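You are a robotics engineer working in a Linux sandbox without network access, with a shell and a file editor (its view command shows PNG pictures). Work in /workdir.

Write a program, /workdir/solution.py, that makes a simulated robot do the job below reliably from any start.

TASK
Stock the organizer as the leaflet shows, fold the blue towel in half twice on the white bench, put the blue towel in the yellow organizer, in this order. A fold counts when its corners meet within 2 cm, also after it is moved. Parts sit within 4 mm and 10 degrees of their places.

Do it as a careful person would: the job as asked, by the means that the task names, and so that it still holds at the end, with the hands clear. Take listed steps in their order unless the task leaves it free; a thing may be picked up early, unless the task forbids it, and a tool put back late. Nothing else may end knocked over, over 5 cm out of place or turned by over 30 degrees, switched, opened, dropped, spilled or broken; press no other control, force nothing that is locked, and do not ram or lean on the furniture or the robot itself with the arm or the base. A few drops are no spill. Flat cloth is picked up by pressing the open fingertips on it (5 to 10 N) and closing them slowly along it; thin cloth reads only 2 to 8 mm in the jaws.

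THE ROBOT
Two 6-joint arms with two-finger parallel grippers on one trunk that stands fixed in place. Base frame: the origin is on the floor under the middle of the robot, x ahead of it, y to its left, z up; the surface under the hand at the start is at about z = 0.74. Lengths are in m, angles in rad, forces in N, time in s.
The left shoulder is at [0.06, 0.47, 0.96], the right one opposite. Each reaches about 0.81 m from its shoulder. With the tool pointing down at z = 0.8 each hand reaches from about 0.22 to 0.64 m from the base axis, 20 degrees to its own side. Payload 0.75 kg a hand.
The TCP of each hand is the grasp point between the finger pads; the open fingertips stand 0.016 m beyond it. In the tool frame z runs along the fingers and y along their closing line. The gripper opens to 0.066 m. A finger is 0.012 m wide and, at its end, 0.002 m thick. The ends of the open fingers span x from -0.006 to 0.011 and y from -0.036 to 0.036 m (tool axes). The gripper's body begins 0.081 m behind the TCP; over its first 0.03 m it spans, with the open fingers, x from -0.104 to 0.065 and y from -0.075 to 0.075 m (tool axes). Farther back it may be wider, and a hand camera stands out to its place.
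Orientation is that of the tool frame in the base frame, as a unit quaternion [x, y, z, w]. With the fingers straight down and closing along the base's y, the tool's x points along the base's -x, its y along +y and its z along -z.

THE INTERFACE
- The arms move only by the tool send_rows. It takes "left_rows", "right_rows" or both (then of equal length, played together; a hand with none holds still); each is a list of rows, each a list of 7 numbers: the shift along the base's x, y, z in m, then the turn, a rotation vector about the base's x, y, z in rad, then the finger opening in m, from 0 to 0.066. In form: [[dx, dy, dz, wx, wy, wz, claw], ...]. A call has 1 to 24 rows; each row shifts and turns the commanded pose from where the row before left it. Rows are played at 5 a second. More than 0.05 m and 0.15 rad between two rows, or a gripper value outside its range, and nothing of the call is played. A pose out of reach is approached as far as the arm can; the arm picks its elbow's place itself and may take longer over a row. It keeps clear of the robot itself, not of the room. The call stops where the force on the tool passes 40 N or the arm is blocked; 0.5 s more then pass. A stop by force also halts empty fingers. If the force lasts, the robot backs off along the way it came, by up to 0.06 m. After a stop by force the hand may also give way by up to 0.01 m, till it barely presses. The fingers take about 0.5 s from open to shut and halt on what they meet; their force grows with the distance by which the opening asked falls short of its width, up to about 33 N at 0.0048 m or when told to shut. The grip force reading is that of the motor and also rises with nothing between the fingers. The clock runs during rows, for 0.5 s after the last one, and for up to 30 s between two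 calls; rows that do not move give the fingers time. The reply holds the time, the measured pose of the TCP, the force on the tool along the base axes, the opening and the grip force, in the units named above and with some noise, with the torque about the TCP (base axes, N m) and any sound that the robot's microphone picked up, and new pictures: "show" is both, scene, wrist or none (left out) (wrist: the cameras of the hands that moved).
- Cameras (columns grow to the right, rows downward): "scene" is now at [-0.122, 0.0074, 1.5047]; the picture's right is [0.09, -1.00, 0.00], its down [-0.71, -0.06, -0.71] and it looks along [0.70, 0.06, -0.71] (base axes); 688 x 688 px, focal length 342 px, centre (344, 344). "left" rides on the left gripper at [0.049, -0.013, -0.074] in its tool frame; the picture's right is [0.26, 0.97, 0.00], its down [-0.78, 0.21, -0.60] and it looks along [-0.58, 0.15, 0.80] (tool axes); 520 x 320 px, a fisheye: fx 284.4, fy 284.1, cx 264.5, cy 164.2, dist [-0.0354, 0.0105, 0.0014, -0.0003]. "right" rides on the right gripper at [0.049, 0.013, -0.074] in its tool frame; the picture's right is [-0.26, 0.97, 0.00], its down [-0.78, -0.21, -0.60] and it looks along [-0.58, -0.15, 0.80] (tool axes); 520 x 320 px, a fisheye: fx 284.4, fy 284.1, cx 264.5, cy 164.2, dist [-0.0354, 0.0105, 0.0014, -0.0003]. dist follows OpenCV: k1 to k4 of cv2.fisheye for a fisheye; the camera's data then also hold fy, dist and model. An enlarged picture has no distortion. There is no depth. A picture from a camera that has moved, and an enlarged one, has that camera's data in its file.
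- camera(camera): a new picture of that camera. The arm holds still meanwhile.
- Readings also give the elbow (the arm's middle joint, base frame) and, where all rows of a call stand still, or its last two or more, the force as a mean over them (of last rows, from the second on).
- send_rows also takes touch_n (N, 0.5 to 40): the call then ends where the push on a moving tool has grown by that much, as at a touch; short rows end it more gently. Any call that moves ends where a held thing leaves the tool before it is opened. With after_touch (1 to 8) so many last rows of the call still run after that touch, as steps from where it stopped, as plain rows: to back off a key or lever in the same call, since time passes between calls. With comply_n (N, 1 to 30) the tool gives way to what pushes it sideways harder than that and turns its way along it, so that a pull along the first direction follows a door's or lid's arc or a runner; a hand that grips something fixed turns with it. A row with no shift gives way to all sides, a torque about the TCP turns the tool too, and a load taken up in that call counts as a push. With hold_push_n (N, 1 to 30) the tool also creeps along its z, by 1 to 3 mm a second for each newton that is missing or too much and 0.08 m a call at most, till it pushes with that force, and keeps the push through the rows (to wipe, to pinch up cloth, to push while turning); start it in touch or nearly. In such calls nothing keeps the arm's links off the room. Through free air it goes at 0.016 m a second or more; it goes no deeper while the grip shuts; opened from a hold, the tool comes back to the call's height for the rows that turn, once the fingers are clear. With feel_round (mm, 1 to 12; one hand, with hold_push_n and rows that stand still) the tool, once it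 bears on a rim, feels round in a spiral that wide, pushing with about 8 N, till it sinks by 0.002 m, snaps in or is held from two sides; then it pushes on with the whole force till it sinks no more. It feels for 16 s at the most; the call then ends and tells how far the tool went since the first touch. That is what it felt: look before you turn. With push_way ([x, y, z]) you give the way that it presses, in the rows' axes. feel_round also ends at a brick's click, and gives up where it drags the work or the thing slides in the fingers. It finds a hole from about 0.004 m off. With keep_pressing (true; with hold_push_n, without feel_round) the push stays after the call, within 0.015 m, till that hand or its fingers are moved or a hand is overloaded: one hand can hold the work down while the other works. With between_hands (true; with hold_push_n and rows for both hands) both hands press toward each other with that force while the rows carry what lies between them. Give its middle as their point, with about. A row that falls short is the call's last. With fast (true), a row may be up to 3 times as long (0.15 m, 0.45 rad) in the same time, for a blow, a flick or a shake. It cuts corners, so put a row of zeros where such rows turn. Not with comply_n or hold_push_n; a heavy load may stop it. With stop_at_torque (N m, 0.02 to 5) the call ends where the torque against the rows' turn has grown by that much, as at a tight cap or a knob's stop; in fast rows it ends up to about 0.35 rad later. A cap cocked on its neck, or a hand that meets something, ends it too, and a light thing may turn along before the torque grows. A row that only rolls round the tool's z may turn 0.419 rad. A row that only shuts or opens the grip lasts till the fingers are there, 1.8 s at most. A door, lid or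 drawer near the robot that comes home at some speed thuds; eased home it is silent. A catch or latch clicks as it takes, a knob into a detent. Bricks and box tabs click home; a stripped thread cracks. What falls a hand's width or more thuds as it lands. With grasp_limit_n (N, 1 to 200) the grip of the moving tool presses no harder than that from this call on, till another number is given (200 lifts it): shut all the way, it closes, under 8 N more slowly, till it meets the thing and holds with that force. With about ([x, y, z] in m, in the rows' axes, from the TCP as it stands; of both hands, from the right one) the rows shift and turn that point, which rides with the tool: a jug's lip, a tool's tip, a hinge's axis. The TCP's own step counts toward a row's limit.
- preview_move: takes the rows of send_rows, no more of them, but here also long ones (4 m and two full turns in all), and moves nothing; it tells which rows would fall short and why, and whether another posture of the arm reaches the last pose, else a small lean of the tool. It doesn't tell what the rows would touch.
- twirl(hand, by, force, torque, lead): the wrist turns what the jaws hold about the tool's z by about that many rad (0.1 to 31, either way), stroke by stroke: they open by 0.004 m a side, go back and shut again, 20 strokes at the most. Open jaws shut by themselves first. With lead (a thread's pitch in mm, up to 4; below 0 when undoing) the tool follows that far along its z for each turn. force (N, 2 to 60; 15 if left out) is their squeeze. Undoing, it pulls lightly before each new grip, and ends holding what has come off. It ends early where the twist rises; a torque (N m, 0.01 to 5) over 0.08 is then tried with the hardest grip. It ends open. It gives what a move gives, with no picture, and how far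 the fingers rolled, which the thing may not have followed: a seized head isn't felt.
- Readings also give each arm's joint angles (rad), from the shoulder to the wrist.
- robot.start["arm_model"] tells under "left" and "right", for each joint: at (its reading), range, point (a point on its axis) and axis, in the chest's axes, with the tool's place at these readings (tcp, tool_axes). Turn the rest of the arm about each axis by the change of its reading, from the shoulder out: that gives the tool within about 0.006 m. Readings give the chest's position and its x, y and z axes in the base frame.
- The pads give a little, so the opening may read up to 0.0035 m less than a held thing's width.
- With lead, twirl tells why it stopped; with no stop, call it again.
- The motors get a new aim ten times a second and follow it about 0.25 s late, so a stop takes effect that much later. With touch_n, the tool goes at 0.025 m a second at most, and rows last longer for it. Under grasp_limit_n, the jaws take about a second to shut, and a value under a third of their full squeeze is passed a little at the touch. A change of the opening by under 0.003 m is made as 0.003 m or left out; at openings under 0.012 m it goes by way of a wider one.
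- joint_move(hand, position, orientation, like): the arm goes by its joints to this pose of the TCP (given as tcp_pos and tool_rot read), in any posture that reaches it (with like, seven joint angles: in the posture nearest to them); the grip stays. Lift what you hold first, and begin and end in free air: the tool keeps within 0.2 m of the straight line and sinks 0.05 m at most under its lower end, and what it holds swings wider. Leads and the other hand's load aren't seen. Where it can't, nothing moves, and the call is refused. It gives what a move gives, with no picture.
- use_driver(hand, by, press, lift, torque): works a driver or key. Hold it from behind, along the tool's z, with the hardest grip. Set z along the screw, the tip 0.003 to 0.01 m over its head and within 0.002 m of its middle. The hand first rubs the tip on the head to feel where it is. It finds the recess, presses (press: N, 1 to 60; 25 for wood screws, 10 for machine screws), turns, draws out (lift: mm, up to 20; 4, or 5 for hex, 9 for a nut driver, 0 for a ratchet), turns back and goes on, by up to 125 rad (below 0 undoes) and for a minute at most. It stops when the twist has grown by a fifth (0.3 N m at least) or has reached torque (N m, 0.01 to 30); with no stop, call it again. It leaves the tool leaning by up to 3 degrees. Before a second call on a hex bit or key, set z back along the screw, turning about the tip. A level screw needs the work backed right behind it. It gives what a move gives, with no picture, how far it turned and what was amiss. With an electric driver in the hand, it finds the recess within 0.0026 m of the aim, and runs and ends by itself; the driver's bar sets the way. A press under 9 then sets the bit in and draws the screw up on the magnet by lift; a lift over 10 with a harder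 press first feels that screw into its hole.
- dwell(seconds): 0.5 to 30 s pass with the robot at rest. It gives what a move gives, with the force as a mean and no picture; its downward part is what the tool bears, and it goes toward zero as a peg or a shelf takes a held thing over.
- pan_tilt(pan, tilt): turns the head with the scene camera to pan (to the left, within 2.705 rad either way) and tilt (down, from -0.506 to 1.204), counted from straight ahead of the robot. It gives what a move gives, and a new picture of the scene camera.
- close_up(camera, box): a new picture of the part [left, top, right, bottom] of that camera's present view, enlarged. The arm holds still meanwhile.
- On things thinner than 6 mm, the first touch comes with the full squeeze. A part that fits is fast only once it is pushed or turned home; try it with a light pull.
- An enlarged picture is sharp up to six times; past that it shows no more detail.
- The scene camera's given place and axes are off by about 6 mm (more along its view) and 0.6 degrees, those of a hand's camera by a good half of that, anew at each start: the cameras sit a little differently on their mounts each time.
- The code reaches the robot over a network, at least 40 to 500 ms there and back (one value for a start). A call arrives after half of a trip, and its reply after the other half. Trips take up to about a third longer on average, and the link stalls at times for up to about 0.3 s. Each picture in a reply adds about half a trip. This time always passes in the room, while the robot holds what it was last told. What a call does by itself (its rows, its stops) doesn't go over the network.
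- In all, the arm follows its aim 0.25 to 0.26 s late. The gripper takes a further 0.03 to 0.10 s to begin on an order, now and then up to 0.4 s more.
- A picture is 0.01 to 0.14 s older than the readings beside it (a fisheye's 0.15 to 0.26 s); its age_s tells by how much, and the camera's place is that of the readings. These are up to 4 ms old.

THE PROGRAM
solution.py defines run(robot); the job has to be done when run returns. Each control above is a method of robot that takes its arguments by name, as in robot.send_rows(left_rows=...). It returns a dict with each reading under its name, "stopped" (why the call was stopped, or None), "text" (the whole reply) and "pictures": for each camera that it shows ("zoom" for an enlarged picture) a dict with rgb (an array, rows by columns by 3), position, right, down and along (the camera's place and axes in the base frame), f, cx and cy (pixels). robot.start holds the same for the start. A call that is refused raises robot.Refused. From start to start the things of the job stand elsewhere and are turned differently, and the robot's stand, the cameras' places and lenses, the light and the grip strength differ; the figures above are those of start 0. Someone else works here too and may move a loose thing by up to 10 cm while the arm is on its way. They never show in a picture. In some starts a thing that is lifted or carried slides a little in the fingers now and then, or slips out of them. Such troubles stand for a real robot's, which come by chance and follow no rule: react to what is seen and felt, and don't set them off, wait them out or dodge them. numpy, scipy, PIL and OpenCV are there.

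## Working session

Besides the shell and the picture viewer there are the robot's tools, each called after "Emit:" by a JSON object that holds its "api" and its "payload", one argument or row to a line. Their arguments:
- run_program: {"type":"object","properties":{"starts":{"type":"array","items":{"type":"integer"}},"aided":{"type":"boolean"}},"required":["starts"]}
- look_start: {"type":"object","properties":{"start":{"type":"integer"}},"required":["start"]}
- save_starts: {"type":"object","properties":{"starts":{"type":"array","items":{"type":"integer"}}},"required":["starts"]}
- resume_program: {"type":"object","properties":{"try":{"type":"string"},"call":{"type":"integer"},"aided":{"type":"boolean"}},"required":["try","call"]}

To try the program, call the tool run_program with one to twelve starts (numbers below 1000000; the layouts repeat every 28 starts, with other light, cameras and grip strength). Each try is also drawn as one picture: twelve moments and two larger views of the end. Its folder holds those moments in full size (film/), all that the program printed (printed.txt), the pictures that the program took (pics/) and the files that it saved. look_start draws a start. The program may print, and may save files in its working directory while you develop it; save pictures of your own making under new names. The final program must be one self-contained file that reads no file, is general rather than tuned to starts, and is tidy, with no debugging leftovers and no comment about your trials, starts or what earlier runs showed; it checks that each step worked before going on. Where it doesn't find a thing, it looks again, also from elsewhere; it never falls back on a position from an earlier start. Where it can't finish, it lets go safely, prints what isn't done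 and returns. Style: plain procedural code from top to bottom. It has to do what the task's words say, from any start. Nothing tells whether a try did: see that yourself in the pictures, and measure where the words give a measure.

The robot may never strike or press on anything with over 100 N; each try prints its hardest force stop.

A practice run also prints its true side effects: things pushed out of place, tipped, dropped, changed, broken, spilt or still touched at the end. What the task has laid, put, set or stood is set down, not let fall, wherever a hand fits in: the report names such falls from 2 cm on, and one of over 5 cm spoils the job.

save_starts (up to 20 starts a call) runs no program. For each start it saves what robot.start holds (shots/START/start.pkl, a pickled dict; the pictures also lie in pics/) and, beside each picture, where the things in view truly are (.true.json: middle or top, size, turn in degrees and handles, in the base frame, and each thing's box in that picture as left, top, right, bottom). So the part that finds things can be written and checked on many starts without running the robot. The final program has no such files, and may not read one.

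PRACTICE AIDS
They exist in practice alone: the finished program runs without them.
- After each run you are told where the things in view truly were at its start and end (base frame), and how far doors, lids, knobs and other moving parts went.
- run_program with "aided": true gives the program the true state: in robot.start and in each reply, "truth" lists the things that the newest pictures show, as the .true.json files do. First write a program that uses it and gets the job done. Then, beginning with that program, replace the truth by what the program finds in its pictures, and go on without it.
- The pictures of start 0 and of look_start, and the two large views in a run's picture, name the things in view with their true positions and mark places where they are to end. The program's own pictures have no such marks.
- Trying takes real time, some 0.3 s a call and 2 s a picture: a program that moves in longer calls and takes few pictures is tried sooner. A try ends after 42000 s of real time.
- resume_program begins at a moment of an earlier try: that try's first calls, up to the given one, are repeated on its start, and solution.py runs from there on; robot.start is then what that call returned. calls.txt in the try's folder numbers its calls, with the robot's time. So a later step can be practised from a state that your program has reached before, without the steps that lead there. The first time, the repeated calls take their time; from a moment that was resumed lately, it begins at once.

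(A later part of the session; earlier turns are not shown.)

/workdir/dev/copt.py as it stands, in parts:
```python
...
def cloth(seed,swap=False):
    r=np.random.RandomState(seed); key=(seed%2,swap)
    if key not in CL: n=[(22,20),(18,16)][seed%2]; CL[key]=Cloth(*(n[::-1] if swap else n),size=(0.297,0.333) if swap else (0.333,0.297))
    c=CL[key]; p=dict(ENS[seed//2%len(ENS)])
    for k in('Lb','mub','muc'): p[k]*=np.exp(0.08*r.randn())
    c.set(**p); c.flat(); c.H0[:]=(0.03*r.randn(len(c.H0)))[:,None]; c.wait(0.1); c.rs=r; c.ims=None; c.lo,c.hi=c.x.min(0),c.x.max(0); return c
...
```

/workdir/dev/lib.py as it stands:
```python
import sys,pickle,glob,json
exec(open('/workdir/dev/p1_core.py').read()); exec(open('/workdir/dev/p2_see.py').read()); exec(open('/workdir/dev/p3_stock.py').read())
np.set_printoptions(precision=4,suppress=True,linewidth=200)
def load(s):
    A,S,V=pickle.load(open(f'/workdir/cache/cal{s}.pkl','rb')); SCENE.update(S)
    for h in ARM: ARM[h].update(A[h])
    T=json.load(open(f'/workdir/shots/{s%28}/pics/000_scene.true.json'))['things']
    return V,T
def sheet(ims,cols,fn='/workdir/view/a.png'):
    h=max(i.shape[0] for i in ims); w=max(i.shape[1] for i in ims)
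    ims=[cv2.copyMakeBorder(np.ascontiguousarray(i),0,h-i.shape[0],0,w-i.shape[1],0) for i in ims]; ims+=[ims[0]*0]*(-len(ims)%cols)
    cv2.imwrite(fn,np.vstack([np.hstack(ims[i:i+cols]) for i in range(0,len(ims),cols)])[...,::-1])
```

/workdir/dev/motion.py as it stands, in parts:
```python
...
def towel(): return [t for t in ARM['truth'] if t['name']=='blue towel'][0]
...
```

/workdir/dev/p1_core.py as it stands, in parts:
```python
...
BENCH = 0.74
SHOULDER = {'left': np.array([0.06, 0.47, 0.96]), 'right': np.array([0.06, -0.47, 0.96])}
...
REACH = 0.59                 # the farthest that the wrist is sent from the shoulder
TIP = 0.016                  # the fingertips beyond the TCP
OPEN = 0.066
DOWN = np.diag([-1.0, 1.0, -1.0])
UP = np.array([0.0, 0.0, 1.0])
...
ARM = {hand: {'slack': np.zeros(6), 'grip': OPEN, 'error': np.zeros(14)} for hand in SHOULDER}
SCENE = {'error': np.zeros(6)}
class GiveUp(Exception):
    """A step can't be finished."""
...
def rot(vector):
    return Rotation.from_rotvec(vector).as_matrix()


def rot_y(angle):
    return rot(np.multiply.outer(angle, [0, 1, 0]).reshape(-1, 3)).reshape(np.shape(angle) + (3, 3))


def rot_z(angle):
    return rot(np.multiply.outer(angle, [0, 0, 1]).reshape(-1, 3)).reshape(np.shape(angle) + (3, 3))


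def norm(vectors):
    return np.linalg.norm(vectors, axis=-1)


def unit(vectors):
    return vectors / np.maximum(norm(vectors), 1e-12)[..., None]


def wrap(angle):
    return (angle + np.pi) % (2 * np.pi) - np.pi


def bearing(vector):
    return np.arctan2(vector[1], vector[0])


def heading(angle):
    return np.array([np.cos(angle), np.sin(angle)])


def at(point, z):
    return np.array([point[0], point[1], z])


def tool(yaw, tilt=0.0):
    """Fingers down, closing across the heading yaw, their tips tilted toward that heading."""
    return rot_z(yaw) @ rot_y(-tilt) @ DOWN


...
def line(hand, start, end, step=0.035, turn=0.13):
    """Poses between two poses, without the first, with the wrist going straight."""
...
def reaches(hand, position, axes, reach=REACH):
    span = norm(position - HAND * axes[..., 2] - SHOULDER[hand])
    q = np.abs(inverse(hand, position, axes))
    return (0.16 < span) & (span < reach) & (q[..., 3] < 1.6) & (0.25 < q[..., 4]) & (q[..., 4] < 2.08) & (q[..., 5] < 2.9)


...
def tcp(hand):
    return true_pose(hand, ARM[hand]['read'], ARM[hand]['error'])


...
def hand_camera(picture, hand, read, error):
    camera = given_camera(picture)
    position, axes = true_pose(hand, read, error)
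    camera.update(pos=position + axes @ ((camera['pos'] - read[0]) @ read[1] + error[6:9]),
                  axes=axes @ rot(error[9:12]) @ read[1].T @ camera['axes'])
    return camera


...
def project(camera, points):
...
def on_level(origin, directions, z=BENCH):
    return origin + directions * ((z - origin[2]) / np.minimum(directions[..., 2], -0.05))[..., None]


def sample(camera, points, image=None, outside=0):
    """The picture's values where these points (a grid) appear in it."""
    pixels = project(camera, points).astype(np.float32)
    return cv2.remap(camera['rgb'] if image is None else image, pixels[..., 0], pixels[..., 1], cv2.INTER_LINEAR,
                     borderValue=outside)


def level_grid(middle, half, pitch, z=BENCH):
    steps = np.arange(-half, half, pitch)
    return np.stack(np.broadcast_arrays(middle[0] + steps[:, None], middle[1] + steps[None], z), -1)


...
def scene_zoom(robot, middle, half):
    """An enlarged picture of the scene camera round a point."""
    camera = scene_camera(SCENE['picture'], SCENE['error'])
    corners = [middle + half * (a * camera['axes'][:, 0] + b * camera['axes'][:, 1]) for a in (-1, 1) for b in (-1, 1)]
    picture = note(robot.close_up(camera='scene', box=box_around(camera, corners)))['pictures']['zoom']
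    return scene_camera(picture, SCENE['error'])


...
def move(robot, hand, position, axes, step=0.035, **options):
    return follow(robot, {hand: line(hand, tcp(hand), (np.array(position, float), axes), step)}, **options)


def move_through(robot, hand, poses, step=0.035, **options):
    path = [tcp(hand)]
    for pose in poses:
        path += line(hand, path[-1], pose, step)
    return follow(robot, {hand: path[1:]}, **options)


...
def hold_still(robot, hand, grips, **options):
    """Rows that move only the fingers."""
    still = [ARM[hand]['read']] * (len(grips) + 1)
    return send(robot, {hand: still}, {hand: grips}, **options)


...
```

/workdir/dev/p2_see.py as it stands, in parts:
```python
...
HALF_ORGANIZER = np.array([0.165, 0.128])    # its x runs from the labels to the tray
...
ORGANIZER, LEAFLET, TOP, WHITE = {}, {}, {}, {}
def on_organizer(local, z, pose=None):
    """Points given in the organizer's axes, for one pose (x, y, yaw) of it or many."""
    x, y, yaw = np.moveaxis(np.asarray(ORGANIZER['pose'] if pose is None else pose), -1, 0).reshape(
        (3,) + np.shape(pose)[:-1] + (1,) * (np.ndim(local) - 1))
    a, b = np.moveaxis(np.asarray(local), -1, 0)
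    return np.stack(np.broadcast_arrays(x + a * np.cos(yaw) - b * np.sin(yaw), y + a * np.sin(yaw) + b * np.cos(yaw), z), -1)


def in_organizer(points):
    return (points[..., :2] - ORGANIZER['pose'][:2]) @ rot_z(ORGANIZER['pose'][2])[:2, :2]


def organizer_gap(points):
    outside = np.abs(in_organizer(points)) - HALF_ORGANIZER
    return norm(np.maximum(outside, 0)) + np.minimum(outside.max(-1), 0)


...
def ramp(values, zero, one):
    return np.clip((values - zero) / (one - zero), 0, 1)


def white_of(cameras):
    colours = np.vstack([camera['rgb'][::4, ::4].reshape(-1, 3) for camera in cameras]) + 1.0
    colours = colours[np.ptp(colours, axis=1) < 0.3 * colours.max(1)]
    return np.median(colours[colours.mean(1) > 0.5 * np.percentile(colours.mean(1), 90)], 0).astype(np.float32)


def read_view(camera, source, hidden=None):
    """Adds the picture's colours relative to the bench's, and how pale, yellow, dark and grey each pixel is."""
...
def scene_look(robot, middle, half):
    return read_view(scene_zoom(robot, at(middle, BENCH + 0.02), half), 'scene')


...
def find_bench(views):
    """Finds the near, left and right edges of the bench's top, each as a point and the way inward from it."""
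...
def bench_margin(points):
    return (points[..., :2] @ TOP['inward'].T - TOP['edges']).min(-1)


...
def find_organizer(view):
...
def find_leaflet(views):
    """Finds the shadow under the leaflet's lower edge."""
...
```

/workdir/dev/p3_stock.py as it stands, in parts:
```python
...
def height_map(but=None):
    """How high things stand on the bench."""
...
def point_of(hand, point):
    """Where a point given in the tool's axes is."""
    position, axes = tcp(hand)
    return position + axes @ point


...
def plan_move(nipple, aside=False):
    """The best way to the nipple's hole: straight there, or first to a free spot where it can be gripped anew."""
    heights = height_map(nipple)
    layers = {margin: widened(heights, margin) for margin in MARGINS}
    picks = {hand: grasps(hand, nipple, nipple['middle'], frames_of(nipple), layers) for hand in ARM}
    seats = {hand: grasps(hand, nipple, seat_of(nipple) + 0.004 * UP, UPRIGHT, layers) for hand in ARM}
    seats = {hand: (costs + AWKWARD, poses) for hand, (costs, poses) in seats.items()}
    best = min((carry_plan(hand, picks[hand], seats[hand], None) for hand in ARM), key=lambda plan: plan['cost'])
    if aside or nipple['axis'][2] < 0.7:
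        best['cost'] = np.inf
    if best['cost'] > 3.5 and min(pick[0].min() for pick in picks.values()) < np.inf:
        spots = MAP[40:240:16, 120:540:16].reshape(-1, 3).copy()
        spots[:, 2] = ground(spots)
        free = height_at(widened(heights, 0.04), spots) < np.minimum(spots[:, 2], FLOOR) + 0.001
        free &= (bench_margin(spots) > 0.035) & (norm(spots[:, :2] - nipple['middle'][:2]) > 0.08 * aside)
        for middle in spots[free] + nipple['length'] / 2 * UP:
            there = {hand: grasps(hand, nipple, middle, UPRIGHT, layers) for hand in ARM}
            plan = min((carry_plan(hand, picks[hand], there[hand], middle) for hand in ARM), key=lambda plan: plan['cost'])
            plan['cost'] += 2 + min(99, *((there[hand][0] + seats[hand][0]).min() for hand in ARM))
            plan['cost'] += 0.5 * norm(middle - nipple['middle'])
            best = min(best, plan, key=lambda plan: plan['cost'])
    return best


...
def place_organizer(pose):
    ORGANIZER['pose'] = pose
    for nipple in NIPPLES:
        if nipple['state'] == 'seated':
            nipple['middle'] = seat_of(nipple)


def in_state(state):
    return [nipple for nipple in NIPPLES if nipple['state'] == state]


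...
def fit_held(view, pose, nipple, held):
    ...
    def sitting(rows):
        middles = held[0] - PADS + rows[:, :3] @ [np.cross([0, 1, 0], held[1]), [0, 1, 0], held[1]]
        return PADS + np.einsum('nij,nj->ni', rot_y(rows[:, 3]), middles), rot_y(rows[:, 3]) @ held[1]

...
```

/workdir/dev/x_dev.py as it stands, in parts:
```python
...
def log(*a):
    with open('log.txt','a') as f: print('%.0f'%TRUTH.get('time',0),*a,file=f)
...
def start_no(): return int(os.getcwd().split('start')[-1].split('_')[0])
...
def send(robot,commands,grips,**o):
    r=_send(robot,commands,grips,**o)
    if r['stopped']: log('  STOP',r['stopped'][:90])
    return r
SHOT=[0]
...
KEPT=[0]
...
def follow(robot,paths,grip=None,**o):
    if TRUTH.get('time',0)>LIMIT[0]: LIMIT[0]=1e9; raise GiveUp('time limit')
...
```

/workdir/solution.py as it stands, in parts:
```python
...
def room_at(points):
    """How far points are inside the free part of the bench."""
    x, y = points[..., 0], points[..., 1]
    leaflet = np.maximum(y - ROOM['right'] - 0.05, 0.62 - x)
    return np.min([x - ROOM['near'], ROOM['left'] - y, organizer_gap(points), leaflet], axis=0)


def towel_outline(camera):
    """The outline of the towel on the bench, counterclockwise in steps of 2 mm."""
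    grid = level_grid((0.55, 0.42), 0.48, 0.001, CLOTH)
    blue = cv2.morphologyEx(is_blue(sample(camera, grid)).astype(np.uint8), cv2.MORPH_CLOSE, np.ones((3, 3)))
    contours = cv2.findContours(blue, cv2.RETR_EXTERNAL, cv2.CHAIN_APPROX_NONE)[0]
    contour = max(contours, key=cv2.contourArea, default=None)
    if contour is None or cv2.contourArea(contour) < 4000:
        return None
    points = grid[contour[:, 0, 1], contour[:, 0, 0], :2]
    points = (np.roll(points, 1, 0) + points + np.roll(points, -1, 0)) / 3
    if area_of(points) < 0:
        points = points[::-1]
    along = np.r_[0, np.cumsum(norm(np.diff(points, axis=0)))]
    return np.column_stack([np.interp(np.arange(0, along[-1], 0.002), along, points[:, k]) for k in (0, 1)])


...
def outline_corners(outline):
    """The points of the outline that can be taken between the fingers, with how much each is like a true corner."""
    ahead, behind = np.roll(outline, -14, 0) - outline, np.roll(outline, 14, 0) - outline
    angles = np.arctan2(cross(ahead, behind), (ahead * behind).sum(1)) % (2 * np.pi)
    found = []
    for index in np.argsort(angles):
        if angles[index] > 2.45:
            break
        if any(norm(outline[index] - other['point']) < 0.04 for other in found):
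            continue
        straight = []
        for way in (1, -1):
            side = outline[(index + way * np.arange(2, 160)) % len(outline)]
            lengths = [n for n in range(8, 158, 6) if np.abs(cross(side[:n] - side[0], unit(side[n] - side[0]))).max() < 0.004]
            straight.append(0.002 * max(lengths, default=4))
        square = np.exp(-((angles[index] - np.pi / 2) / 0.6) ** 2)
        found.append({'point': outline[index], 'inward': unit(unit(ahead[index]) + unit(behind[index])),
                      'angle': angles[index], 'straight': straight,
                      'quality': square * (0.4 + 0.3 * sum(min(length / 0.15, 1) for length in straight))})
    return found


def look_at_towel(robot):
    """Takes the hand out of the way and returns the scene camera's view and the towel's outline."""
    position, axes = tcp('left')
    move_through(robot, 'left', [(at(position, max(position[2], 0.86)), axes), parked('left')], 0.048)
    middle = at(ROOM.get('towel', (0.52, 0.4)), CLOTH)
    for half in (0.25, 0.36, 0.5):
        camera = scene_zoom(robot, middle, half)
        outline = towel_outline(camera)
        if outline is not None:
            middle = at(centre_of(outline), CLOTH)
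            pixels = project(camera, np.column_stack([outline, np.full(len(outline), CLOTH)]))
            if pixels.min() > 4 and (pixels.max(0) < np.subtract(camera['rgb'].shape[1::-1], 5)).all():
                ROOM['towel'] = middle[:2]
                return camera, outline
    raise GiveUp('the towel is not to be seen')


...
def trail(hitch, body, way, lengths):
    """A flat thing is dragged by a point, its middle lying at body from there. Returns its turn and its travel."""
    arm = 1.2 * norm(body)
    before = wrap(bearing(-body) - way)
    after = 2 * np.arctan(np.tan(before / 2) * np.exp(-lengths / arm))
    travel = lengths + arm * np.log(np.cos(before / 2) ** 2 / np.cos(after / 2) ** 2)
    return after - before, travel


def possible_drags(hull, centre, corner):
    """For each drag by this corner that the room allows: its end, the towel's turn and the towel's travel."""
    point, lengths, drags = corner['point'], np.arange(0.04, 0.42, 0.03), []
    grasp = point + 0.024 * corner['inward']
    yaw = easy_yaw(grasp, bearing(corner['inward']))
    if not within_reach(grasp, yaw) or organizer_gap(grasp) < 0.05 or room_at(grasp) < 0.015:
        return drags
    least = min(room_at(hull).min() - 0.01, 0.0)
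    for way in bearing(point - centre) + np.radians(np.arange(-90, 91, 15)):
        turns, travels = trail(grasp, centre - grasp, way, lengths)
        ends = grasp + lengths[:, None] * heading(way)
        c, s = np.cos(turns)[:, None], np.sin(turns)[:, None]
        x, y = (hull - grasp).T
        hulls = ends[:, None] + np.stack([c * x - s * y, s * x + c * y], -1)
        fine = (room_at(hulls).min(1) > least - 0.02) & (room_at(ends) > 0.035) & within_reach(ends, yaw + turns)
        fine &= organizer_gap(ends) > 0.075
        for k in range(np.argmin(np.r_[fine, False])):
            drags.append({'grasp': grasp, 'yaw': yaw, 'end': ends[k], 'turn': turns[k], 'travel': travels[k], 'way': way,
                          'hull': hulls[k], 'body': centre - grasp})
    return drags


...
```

View /workdir/view/a.png

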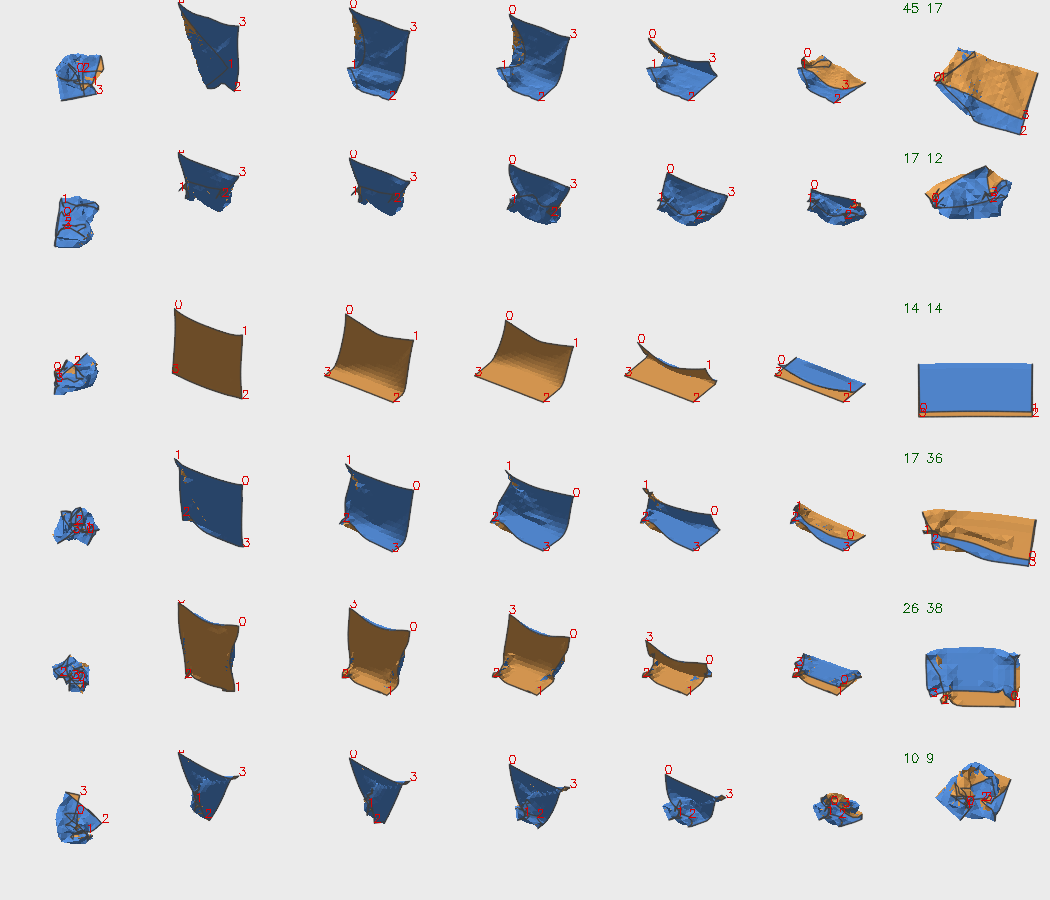

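```bash
cd /workdir/dev; mkdir -p old; cp p4_towel.py old/p4_single.py; cat b.sh; cat mock.py; python3 - <<'E'
exec(open('/workdir/dev/lib.py').read())
for s in (0,1,2,3,4,6,7,8,9):
    V,T=load(s); WHITE.update(scene=white_of(SCENE['bench'])); vs=[read_view(c,'scene') for c in SCENE['bench']]; find_bench(vs); ORGANIZER['pose']=find_organizer(vs[1]); find_leaflet(vs[1:])
    C=on_organizer(HALF_ORGANIZER*[[1,1],[1,-1],[-1,1],[-1,-1]],0)[:,:2]
    out=[]
    for dy in (0,-.1,-.2,-.3):
        b,a=((C+[0,dy]-LEAFLET['pose'][:2])@rot_z(LEAFLET['pose'][2])[:2,:2]).T; out.append(np.maximum(-b,abs(a)-.21).min())
    print(s,LEAFLET['pose'],TOP['edges'],np.array(out))
E
```

```text
#!/bin/bash
# b.sh expfile : build solution.py from the parts + dev helpers + experiment
cd /workdir; cat dev/p[0-8]_*.py dev/x_*.py dev/$1 > solution.py
# mock.py start : dry-runs solution.py with a kinematic robot and stored pictures (catches python errors / row limits)
import sys,os,pickle,json,runpy,copy,glob,numpy as np,cv2
from scipy.spatial.transform import Rotation as Rot
s=int(sys.argv[1]); S=pickle.load(open(f'/workdir/shots/{s}/start.pkl','rb'))
S['truth']=json.load(open(f'/workdir/shots/{s}/pics/000_scene.true.json'))['things']+[{'name':'yellow organizer','top':[0.5,0,0.744],'yaw':-90}]
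class Refused(Exception): pass
class Robot:
    Refused=Refused
    def __init__(s):
        s.start=S; s.t=0; s.n=0; s.pics=0
        s.P={h:[np.array(S[h+'_tcp_pos']),Rot.from_quat(S[h+'_tool_rot']),0.066] for h in('left','right')}
    def reply(s,show=()):
        s.n+=1
        if s.n>3000: raise SystemExit('too many calls')
        r={k:v for k,v in S.items() if k!='pictures'}; r.update(time=s.t,stopped=None,text='',pictures={})
        for h,(p,R,g) in s.P.items(): r.update({h+'_tcp_pos':list(p),h+'_tool_rot':list(R.as_quat()),h+'_grip_width':max(g,float(os.environ.get('W',0.002)))})
        for c in show:
            P=dict(S['pictures'][c]); s.pics+=1
            if c!='scene':
                M=s.P[c][1]*Rot.from_quat(S[c+'_tool_rot']).inv()
                P['position']=s.P[c][0]+M.apply(np.array(P['position'])-S[c+'_tcp_pos'])
                for k in('right','down','along'): P[k]=M.apply(np.array(P[k]))
            r['pictures'][c]=P
        return r
    def send_rows(s,left_rows=None,right_rows=None,show=None,fast=False,**kw):
        bad=set(kw)-{'touch_n','hold_push_n','feel_round','grasp_limit_n','comply_n','push_way','after_touch','about','keep_pressing'}; assert not bad,bad
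        json.dumps([left_rows,right_rows,kw]); hs=[]
        for h,rows in(('left',left_rows),('right',right_rows)):
            if rows is None: continue
            assert 1<=len(rows)<=24; hs.append(h); k=3 if fast else 1
            for r in rows:
                assert np.linalg.norm(r[:3])<=0.05*k and np.linalg.norm(r[3:6])<=0.15*k and 0<=r[6]<=0.066,r
                s.P[h]=[s.P[h][0]+r[:3],Rot.from_rotvec(r[3:6])*s.P[h][1],r[6]]
            n=len(rows)
        s.t+=0.2*n+0.8
        return s.reply({None:[],'none':[],'wrist':hs,'scene':['scene'],'both':hs+['scene']}[show])
    def pan_tilt(s,pan,tilt): return s.reply(['scene'])
    def camera(s,camera): return s.reply([camera])
    def dwell(s,seconds): s.t+=seconds; return s.reply()
    def close_up(s,camera,box):
        P=s.reply([camera])['pictures'][camera]; l,t,r,b=box; assert r>l>=0 and b>t>=0,box
        N=688 if camera=='scene' else 520; k=N/max(r-l,b-t)
        P['rgb']=cv2.resize(P['rgb'][t:b,l:r],None,fx=k,fy=k,interpolation=cv2.INTER_CUBIC); P.update(f=P['f']*k,cx=(P['cx']-l)*k,cy=(P['cy']-t)*k); P.pop('dist',None); P.pop('fy',None)
        return {'pictures':{'zoom':P},'stopped':None,'text':'','truth':S['truth']}
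d=f'/tmp/mock/999_start{s}'; os.system(f'rm -rf {d}; mkdir -p {d}'); os.chdir(d)
R=Robot(); runpy.run_path('/workdir/solution.py')['run'](R); print('mock ok: calls',R.n,'sim s',round(R.t),'pics',R.pics)
0 [ 0.746 -0.056  0.   ] [ 0.2516 -0.4262 -0.8672] [0.0973 0.0973 0.0973 0.1154]
1 [ 0.678  -0.1849 -0.1484] [ 0.2409 -0.5276 -0.7631] [0.0674 0.0527 0.0379 0.079 ]
2 [ 0.6991 -0.1155 -0.0262] [ 0.242 -0.628 -0.66 ] [0.0488 0.0462 0.0435 0.0409]
3 [ 0.7009 -0.1398 -0.1484] [ 0.2536 -0.5329 -0.7622] [0.0956 0.0808 0.066  0.0586]
4 [ 0.6976 -0.1605 -0.0785] [ 0.243  -0.6293 -0.6628] [0.049  0.0412 0.0369 0.1031]
6 [ 0.7852 -0.2026 -0.2356] [ 0.342 -0.528 -0.768] [0.1079 0.0845 0.0612 0.043 ]
7 [ 0.7554 -0.1331  0.0262] [ 0.29  -0.484 -0.812] [0.0375 0.0401 0.0427 0.0453]
8 [ 0.6866  0.0189 -0.0262] [ 0.246  -0.428  -0.8656] [0.055  0.0524 0.057  0.0544]
9 [ 0.792 -0.126  0.   ] [ 0.342 -0.528 -0.764] [0.0528 0.0528 0.0528 0.0528]
```

```bash
cd /workdir/dev; mv x_fold.py old/x_fold.py; cat > p4_towel.py <<'E'


# ---------------------------------------------------------------- reaching with the fingertips

CLOTH = BENCH + 0.002
ASIDE = {'left': (np.array([0.3, 0.58, 0.92]), tool(0.3)), 'right': (np.array([0.3, -0.26, 0.97]), tool(0.3))}


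def low_tip(axes):
    """The lowest point of the fingertips, in the tool's axes."""
    return np.stack(np.broadcast_arrays(0.002 + 0.006 * np.clip(-axes[..., 2, 0] / 0.1, -1, 1), 0, TIP), -1)


def reaching(hand, point, yaw, toward=None, least=0.0, most=1.2, tip=None):
    """The pose with the fingertips at a point that leans toward a heading as little as the reach allows, or None."""
    toward = bearing(point - SHOULDER[hand]) if toward is None else toward
    axes = rot_z(toward) @ rot_y(-np.arange(least, most, 0.02)) @ rot_z(yaw - toward) @ DOWN
    positions = point - np.einsum('nij,nj->ni', axes, low_tip(axes) if tip is None else tip + 0 * axes[:, 0])
    fine = reaches(hand, positions, axes) & reaches(hand, positions - 0.008 * UP, axes)
    return (positions[np.argmax(fine)], axes[np.argmax(fine)]) if fine.any() else None


def level_tips(hand, point, yaw):
    """As reaching, with both fingertips at the same height."""
    outward = heading(yaw) @ (point - SHOULDER[hand])[:2] > 0
    return reaching(hand, point, yaw, yaw if outward else yaw + np.pi, most=0.8 if outward else 0.5)


def within_reach(hand, points):
    return (0.2 < norm(points - SHOULDER[hand][:2])) & (norm(points - SHOULDER[hand][:2]) < 0.655)


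def stand_aside(robot):
    """Takes the empty hands out of the scene camera's view of the towel."""
    paths = {}
    for hand in ARM:
        position, axes = tcp(hand)
        if norm(position - ASIDE[hand][0]) > 0.03 and 'tip' not in ARM[hand]:
            clear = position + max(0.9 - position[2], 0) * (UP - 0.5 * axes[:, 2] * [1, 1, 0]), axes
            paths[hand] = line(hand, (position, axes), clear, 0.048) + line(hand, clear, ASIDE[hand], 0.048)
    if paths:
        follow(robot, paths)


# ---------------------------------------------------------------- sliding the organizer

def room_at(points):
    """How far points are inside the free part of the bench."""
    return np.min([bench_margin(points), organizer_gap(points), leaflet_gap(points)], axis=0)


def leaflet_gap(points):
    behind, aside = np.moveaxis((points[..., :2] - LEAFLET['pose'][:2]) @ rot_z(LEAFLET['pose'][2])[:2, :2], -1, 0)
    return np.maximum(-behind, np.abs(aside) - 0.21)


def organizer_corners():
    return on_organizer(HALF_ORGANIZER * [[1, 1], [-1, -1], [1, -1], [-1, 1]], BENCH)[:, :2]


def organizer_weight():
    """The stocked organizer's centre of mass."""
    seated = in_state('seated')
    masses = np.array([0.5] + [140 * nipple['radius'] * nipple['length'] for nipple in seated])
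    return on_organizer(masses @ ([(-0.035, 0)] + [nipple['place'] for nipple in seated]) / masses.sum(), BENCH)[:2]


def slide_organizer(robot, shift):
    """Pushes the organizer with the open fingertips, one on each side of its centre of mass, as far as the arm reaches."""
    hand, way, pose = 'left' if shift[1] < 0 else 'right', unit(shift), ORGANIZER['pose']
    behind = organizer_weight() - np.outer(np.arange(0, 0.4, 0.001), way)
    local = in_organizer(behind[np.argmax(organizer_gap(behind) > 0)])
    face = np.argmax(np.abs(local) - HALF_ORGANIZER)
    local[1 - face] = np.clip(local[1 - face], 0.042 - HALF_ORGANIZER[1 - face], HALF_ORGANIZER[1 - face] - 0.042)
    touch, yaw = on_organizer(local, BENCH + 0.006), pose[2] + face * np.pi / 2 + np.pi * (local[face] > 0)
    path = []
    for gone in np.linspace(-0.022, norm(shift) - 0.004, int(norm(shift) / 0.018) + 3):
        pushing = reaching(hand, touch + at(gone * way, 0), yaw, yaw, 0.5, 0.85)
        corners = organizer_corners() + max(gone, 0) * way
        if pushing is None or leaflet_gap(corners).min() < 0.015 or bench_margin(corners).min() < -0.03:
            break
        path.append(pushing)
    if len(path) > 1:
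        travel(robot, hand, path[0], height_map(), grip=OPEN)
        follow(robot, {hand: path}, show='both')
        log('  pushed', hand, mm(tcp(hand)[0] - path[0][0]), mm(tcp(hand)[0] - path[-1][0]), ARM[hand]['force'])
        position, axes = tcp(hand)
        move(robot, hand, position - at(0.015 * way, -0.005), axes)
    stand_aside(robot)
    found = find_organizer(scene_look(robot, pose[:2] + shift, 0.32))
    if found is None:
        raise GiveUp('the organizer is not to be seen')
    log('  slid', mm(found[:2] - pose[:2]), 'of', mm(shift), 'turn %.1f' % np.degrees(wrap(found[2] - pose[2])))
    place_organizer(found)


# ---------------------------------------------------------------- seeing the towel

SIDES = np.array([0.333, 0.297])
TOWEL = {'middle': np.array([0.5, 0.3])}


def is_blue(rgb):
    colour = cv2.GaussianBlur(rgb.astype(np.float32), (0, 0), 0.7)
    return (colour[..., 2] > 1.25 * colour[..., 0] + 4) & (colour[..., 2] > 1.05 * colour[..., 1])


def cross(a, b):
    return a[..., 0] * b[..., 1] - a[..., 1] * b[..., 0]


def area_of(outline):
    return cross(outline, np.roll(outline, -1, 0)).sum() / 2


def centre_of(outline):
    ahead = np.roll(outline, -1, 0)
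    return cross(outline, ahead) @ (outline + ahead) / (6 * area_of(outline))


def towel_outline(camera):
    """The outline of the towel on the bench, counterclockwise in steps of 2 mm."""
    grid = level_grid((0.55, 0.3), 0.56, 0.001, CLOTH)[180:-180]
    blue = is_blue(sample(camera, grid)) & (grid[..., :2] @ TOP['inward'][1] > TOP['edges'][1])
    blue = cv2.morphologyEx(blue.astype(np.uint8), cv2.MORPH_CLOSE, np.ones((3, 3)))
    contours = cv2.findContours(blue, cv2.RETR_EXTERNAL, cv2.CHAIN_APPROX_NONE)[0]
    contour = max(contours, key=cv2.contourArea, default=None)
    if contour is None or cv2.contourArea(contour) < 4000:
        return None
    points = grid[contour[:, 0, 1], contour[:, 0, 0], :2]
    points = (np.roll(points, 1, 0) + points + np.roll(points, -1, 0)) / 3
    if area_of(points) < 0:
        points = points[::-1]
    along = np.r_[0, np.cumsum(norm(np.diff(points, axis=0)))]
    return np.column_stack([np.interp(np.arange(0, along[-1], 0.002), along, points[:, k]) for k in (0, 1)])


def outline_corners(outline):
    """The points of the outline that can be taken between the fingers, with how much each is like a true corner."""
    ahead, behind = np.roll(outline, -14, 0) - outline, np.roll(outline, 14, 0) - outline
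    angles = np.arctan2(cross(ahead, behind), (ahead * behind).sum(1)) % (2 * np.pi)
    found = []
    for index in np.argsort(angles):
        if angles[index] > 2.45:
            break
        if any(norm(outline[index] - other['point']) < 0.04 for other in found):
            continue
        straight = []
        for way in (1, -1):
            side = outline[(index + way * np.arange(2, 160)) % len(outline)]
            lengths = [n for n in range(8, 158, 6) if np.abs(cross(side[:n] - side[0], unit(side[n] - side[0]))).max() < 0.004]
            straight.append(0.002 * max(lengths, default=4))
        square = np.exp(-((angles[index] - np.pi / 2) / 0.6) ** 2)
        found.append({'point': outline[index], 'inward': unit(unit(ahead[index]) + unit(behind[index])),
                      'angle': angles[index], 'straight': straight,
                      'quality': square * (0.4 + 0.3 * sum(min(length / 0.15, 1) for length in straight))})
    return found


def look_at_towel(robot):
    """Returns the scene camera's view of the towel and the towel's outline."""
    stand_aside(robot)
    middle = at(TOWEL['middle'], CLOTH)
    for half in (0.25, 0.36, 0.5):
        camera = scene_zoom(robot, middle, half)
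        outline = towel_outline(camera)
        if outline is not None:
            middle = at(centre_of(outline), CLOTH)
            pixels = project(camera, np.column_stack([outline, np.full(len(outline), CLOTH)]))
            if pixels.min() > 4 and (pixels.max(0) < np.subtract(camera['rgb'].shape[1::-1], 5)).all():
                TOWEL['middle'] = middle[:2]
                return camera, outline
    raise GiveUp('the towel is not to be seen')


def corner_in(camera, point, inward, within=0.03):
    """The towel's corner near a point, as a camera shows it, or None."""
    grid = level_grid(point, within, 0.0005, CLOTH)
    blue = cv2.morphologyEx(is_blue(sample(camera, grid)).astype(np.uint8), cv2.MORPH_OPEN, np.ones((3, 3)))
    points = grid[blue > 0, :2]
    if len(points) < 200:
        return None
    depth = (points - point) @ inward + 0.15 * np.abs(cross(points - point, inward))
    return points[depth < depth.min() + 0.001].mean(0)


# ---------------------------------------------------------------- handling cloth

def tips(hand):
    return point_of(hand, ARM[hand]['tip'])


def holds_cloth(hand):
    return ARM[hand]['width'] > 0.0008


def nip_yaw(hand, corner, turn, across=False):
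    """The yaw for taking a corner that is then turned by so much: closing along its middle line or across it, as near as reach allows."""
    outward, options = bearing(corner['point'] - SHOULDER[hand][:2]), []
    for skew in (0, 0.25, -0.25, 0.5, -0.5, 0.75, -0.75):
        for half in (0, np.pi):
            yaw = outward + wrap(bearing(corner['inward']) + np.pi / 2 * (not across) + skew + half - outward)
            pose = level_tips(hand, at(corner['point'], CLOTH), yaw)
            if pose is not None:
                twist = max(abs(yaw - outward), abs(yaw + turn - outward))
                options.append((np.arccos(min(-pose[1][2, 2], 1)) + 0.5 * abs(skew) + 0.1 * twist + 3 * max(twist - 2.3, 0), yaw))
    return min(options, default=(0, None))[1]


def close_on_cloth(robot, hand, position, axes, opening):
    """Presses the open fingertips down and closes them slowly. Tells whether they hold cloth."""
    ARM[hand]['tip'] = low_tip(axes)
    move(robot, hand, position + 0.01 * UP, axes, 0.02, grip=opening)
    move(robot, hand, position - at(0.5 * (tcp(hand)[0] - position), 0.004), axes, 0.007)
    log('    down', mm(tcp(hand)[0] - position))
    hold_still(robot, hand, [opening] + list(np.linspace(opening, 0, int(opening / 0.013) + 2)), hold_push_n=7)
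    ARM[hand]['slack'][1] = 1
    move(robot, hand, at(tcp(hand)[0], position[2] + 0.012), axes, 0.008, grip=0, show='wrist')
    log('    closed', hand, ARM[hand]['width'], nearest_true(tips(hand)))
    if not holds_cloth(hand):
        let_go(robot, [hand])
    return 'tip' in ARM[hand]


def hover(robot, hand, position, axes, opening):
    start = tcp(hand)
    over = [(at(position, 0.87) - 0.03 * axes[:, 2] * [1, 1, 0], axes)] * bool(norm((start[0] - position)[:2]) > 0.05)
    picture = move_through(robot, hand, over + [(position + 0.04 * UP, axes)], 0.048, grip=opening, show='wrist')['pictures'][hand]
    return hand_camera(picture, hand, ARM[hand]['read'], ARM[hand]['error'])


def nip(robot, hand, corner, turn):
    """Takes a corner by its tip, with one finger on the cloth and the other pressed on the bench just outside it."""
    point, inward, yaw = corner['point'], corner['inward'], nip_yaw(hand, corner, turn)
    if yaw is None:
        return False
    side = np.sign(heading(yaw + np.pi / 2) @ inward)
    way = side * heading(yaw + np.pi / 2)
    for _ in range(4):
        bite, gap, roll = nip_choice()
        opening = bite + gap
        pose = level_tips(hand, at(point + bite * inward - opening / 2 * way, CLOTH), yaw)
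        seen = None if pose is None else corner_in(hover(robot, hand, *pose, opening), point, inward)
        if seen is None:
            break
        log('   nip', hand, bite, gap, roll, 'seen', mm(seen - point), 'skew %.2f lean %.2f' % (np.arccos(min(way @ inward, 1)), np.arccos(min(-pose[1][2, 2], 1))), nearest_true(at(seen, CLOTH)))
        axes = rot(side * roll * at(heading(yaw), 0)) @ pose[1]
        position = pose[0] + at(seen - point, 0) + (pose[1] - axes) @ low_tip(axes)
        if close_on_cloth(robot, hand, position, axes, opening):
            ARM[hand]['yaw'] = yaw
            return True
        point = seen
    return False


def pinch(robot, hand, corner, turn, inset=0.024):
    """Takes a corner with a finger on either side of it."""
    yaw = nip_yaw(hand, corner, turn, across=True)
    pose = None if yaw is None else level_tips(hand, at(corner['point'] + inset * corner['inward'], CLOTH), yaw)
    if pose is None:
        return False
    hover(robot, hand, *pose, OPEN)
    ARM[hand]['yaw'] = yaw
    return close_on_cloth(robot, hand, *pose, OPEN)


def let_go(robot, hands, opening=0.022):
    send(robot, {hand: [ARM[hand]['read']] * 2 for hand in hands}, {hand: [opening] for hand in hands})
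    follow(robot, {hand: line(hand, tcp(hand), (tcp(hand)[0] + 0.04 * UP, tcp(hand)[1]), 0.02) for hand in hands})
    for hand in hands:
        ARM[hand].pop('tip', None)


def lead_cloth(robot, ways, step=0.03, **options):
    """Leads the held cloth through each hand's points (x, y, z, yaw). Tells whether all of them still hold it."""
    ways = {hand: np.vstack([np.r_[tips(hand), ARM[hand]['yaw']], way]) for hand, way in ways.items()}
    lengths = np.max([norm(np.diff(way, axis=0) * [1, 1, 1, 0.2]) for way in ways.values()], axis=0)
    along = np.r_[0, np.cumsum(lengths + 1e-6)]
    shares, paths = np.linspace(0, along[-1], int(along[-1] / step) + 2)[1:], {}
    for hand, way in ways.items():
        paths[hand] = [tcp(hand)]
        for point in np.column_stack([np.interp(shares, along, column) for column in way.T]):
            paths[hand].append(reaching(hand, point[:3], point[3], tip=ARM[hand]['tip']) or log('    OUT OF REACH', hand, point) or paths[hand][-1])
        ARM[hand]['yaw'] = way[-1, 3]
    follow(robot, {hand: path[1:] for hand, path in paths.items()}, **options)
    return all(holds_cloth(hand) for hand in ways)


# ---------------------------------------------------------------- pulling the towel open

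def trail(body, way, lengths):
    """A flat thing is dragged by a point, its middle lying at body from there. Returns its turn and its travel."""
    arm = 1.2 * norm(body)
    before = wrap(bearing(-body) - way)
    after = 2 * np.arctan(np.tan(before / 2) * np.exp(-lengths / arm))
    travel = lengths + arm * np.log(np.cos(before / 2) ** 2 / np.cos(after / 2) ** 2)
    return after - before, travel


def possible_drags(hull, centre, corner):
    """For each drag by this corner that the room allows: its end, the towel's turn and the towel's travel."""
    point, lengths, drags = corner['point'], np.arange(0.04, 0.5, 0.025), []
    if not within_reach('left', point) or organizer_gap(point) < 0.04 or room_at(point) < 0.01:
        return drags
    least = min(room_at(hull).min() - 0.02, 0.0)
    for way in bearing(point - centre) + np.radians(np.arange(-90, 91, 10)):
        turns, travels = trail(centre - point, way, lengths)
        ends = point + lengths[:, None] * heading(way)
        hulls = ends[:, None] + (hull - point) @ np.swapaxes(rot_z(turns), 1, 2)[:, :2, :2]
        fine = (room_at(hulls).min(1) > least) & (room_at(ends) > 0.04) & within_reach('left', ends) & (organizer_gap(ends) > 0.06)
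        for k in range(np.argmin(np.r_[fine, False])):
            drags.append({'corner': corner, 'end': ends[k], 'turn': turns[k], 'travel': travels[k], 'way': way,
                          'hull': hulls[k], 'body': centre - point})
    return drags


def carried(drag, points):
    return drag['end'] + (points - drag['corner']['point']) @ rot_z(drag['turn'])[:2, :2].T


def plan_drag(outline, history):
    """The drag that pulls out the most cloth or brings a corner to the right hand, also counting the next one."""
    hull = cv2.approxPolyDP(cv2.convexHull(outline.astype(np.float32)), 0.006, True)[:, 0].astype(float)
    centre, corners = centre_of(outline), outline_corners(outline)
    for corner in corners:
        out = unit(corner['point'] - centre)
        corner['short'] = max(norm(SIDES) - np.ptp(hull @ out), 0)
        corner['fresh'] = 1 / (1 + 3 * sum(weight * max(out @ way, 0) ** 4 for way, weight in history))

    def gain(drag):
        corner, beyond = drag['corner'], norm(drag['end'] - SHOULDER['right'][:2]) - 0.6
        spread = corner['fresh'] * min(drag['travel'], 1.6 * corner['short'] + 0.02, 0.28)
        return corner['quality'] * (spread + 0.25 * ramp(beyond, 0.045, 0)) * (1 - 0.25 * abs(drag['turn']))

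    best = (0, None)
    for corner in corners:
        drags = sorted(possible_drags(hull, centre, corner), key=lambda drag: -gain(drag))
        for drag in drags[:6] + drags[6::12]:
            later = [0]
            for other in corners:
                if other is not corner and other['quality'] > 0.3 * max(c['quality'] for c in corners):
                    moved = dict(other, point=carried(drag, other['point']))
                    later += map(gain, possible_drags(drag['hull'], carried(drag, centre), moved))
            score = gain(drag) + 0.3 * max(later) + 0.1 * min(room_at(drag['hull']).min(), 0)
            if score > best[0]:
                best = (score, drag)
    return best[1]


def drag_towel(robot, drag):
    corner = drag['corner']
    if not nip(robot, 'left', corner, drag['turn']) and not pinch(robot, 'left', corner, drag['turn']):
        return False
    start, way = tips('left')[:2], []
    length = norm(drag['end'] - start)
    for gone in np.linspace(0, length, 8)[1:]:
        turn = trail(drag['body'], drag['way'], gone)[0]
        way.append([*(start + gone * unit(drag['end'] - start)), CLOTH + min(0.014, 0.004 + 0.2 * (length - gone)), ARM['left']['yaw'] + turn])
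    lead_cloth(robot, {'left': way})
    let_go(robot, ['left'])
    TOWEL['middle'] = carried(drag, corner['point'] + drag['body'])
    return True
E
cat > x_towel.py <<'E'

def mm(v, d=0): return ((np.asarray(v) * 1e3).round(d) if d else (np.asarray(v) * 1e3).round().astype(int)).ravel().tolist()
OFFS = []
def tc(): return corners() + (at(np.median(OFFS, 0), 0) if OFFS else 0)
def learn_offset(outline):
    C = outline_corners(outline)
    for p in corners():
        c = min(C, key=lambda c: norm(c['point'] - p[:2]))
        if p[2] < 0.7425 and abs(c['angle'] - 1.57) < 0.3 and norm(c['point'] - p[:2]) < 0.018: OFFS.append(c['point'] - 0.001 * c['inward'] - p[:2])
def nearest_true(p):
    if 'blue towel' not in TRUTH: return ''
    k = np.argmin(norm(tc() - p)); return 'c%d%s' % (k, mm(tc()[k] - p))
RS = np.random.RandomState(os.getpid())
def nip_choice(): return RS.choice([0.018, 0.024, 0.03]), RS.choice([0.005, 0.012]), RS.choice([0, 0.05, 0.1])
def snap(cam,tag,arrows=(),mid=(0.54,0.22),half=0.36):
    g=level_grid(mid,half,0.001,0.743); im=sample(cam,g)[::-1,::-1,::-1].copy()
    px=lambda q:(int((mid[1]+half-q[1])*1e3),int((mid[0]+half-q[0])*1e3))
    for k,p in enumerate(tc()):
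        u=px(on_level(cam['pos'],unit(p-cam['pos']),0.743))
        cv2.circle(im,u,3,(0,0,255),1); cv2.putText(im,'%d:%d'%(k,round((p[2]-0.74)*1e3)),(u[0]+5,u[1]),0,0.7,(0,0,255),2)
    for a,b in arrows: cv2.arrowedLine(im,px(a),px(b),(0,160,0),2,tipLength=0.08)
    cv2.putText(im,'s%d.%d %s %.2f'%(start_no(),SHOT[0],tag,TRUTH['blue towel']['lies_open']),(5,36),0,1.2,(0,100,0),3)
    cv2.imwrite('top%02d.png'%SHOT[0],im); dump(cam,tag,'top%02d.pkl'%SHOT[0]); SHOT[0]+=1
    log('TOP',SHOT[0]-1,tag,TRUTH['blue towel']['lies_open'],mm(tc()))
def dump(cam,tag,fn=None):
    if fn is None: fn='w%03d_%s.pkl'%(KEPT[0],tag); KEPT[0]+=1
    pickle.dump(dict(cam=cam,tag=tag,truth=TRUTH['blue towel'],tc=tc(),top=dict(TOP),org=dict(ORGANIZER),leaf=dict(LEAFLET),pose={h:tcp(h) for h in ARM},tips={h:tips(h) for h in ARM if 'tip' in ARM[h]}),open(fn,'wb'))
E
grep -n "^def mm" x_dev.py e9.py; cat e9.py; cat tops.py sc.py
```

```text
_seat = seat; DROPPED = []
def seat(robot, hand, nipple, held, axes):
    k = [n is nipple for n in NIPPLES].index(True)
    if k in {3: (4, 10), 4: (1, 7), 9: (11,)}.get(start_no(), ()) and k not in DROPPED:
        DROPPED.append(k); p, A = tcp(hand); foot = point_of(hand, foot_of(nipple, held)); lift(robot, hand, 0.02)
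        A2 = A @ rot_y(0.55 if A[2, 2] < -0.95 else 0.55); move(robot, hand, foot + 0.014 * UP - A2 @ foot_of(nipple, held), A2); log('DROP')
        hold_still(robot, hand, [OPEN] * 4); return let_go_of(robot, hand, nipple, 'lost')
    return _seat(robot, hand, nipple, held, axes)
def run(robot):
    views = begin(robot); LIMIT[0] = 620
    try: stock_organizer(robot, views)
    except GiveUp as e: log('GIVEUP', e)
    log_truth(); keep('final', 'right', scene_look(robot, (0.5, -0.1), 0.35), NIPPLES[0])
    pickle.dump((ARM, SCENE, NIPPLES, ORGANIZER, LEAFLET, TOP, WHITE), open('state.pkl', 'wb'))
import sys,glob,cv2,numpy as np
# tops.py run size [maxcols] [pattern]
run,size=sys.argv[1],int(sys.argv[2]); mc=int(sys.argv[3]) if len(sys.argv)>3 else 99; pat=sys.argv[4] if len(sys.argv)>4 else 'top*.png'
rows=[]
for d in sorted(glob.glob(f'runs/{run}*')):
    ims=[cv2.resize(cv2.imread(f),(size,size),interpolation=cv2.INTER_AREA) for f in sorted(glob.glob(d+'/'+pat))]
    rows+=[ims[i:i+mc] for i in range(0,len(ims),mc)]
n=max(map(len,rows))
cv2.imwrite('view/a.png',np.vstack([np.hstack(r+[r[0]*0]*(n-len(r))) for r in rows]))
# sc.py RUN_start size cols [first last] : crops of the scene pictures round the towel
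import sys,glob,cv2,numpy as np
fs=sorted(glob.glob(f'runs/{sys.argv[1]}/pics/*_scene.png')); size,cols=int(sys.argv[2]),int(sys.argv[3])
if len(sys.argv)>4: fs=[f for f in fs if int(sys.argv[4])<=int(f.split('/')[-1][:3])<=int(sys.argv[5])]
ims=[]
for f in fs:
    b=cv2.imread(f); m=(b[...,0].astype(int)-b[...,2]>40); m[:,400:]=0; n,l,st,ce=cv2.connectedComponentsWithStats(m.astype(np.uint8)); x,y=ce[1+np.argmax(st[1:,4])].astype(int)
    im=cv2.resize(b[max(y-75,0):y+75,max(x-85,0):x+85],(size,size*15//17),interpolation=cv2.INTER_CUBIC); cv2.putText(im,f.split('/')[-1][:3],(3,14),0,0.5,(0,0,255),1); ims.append(im)
ims+=[ims[0]*0]*(-len(ims)%cols); cv2.imwrite('view/a.png',np.vstack([np.hstack(ims[i:i+cols]) for i in range(0,len(ims),cols)]))
```

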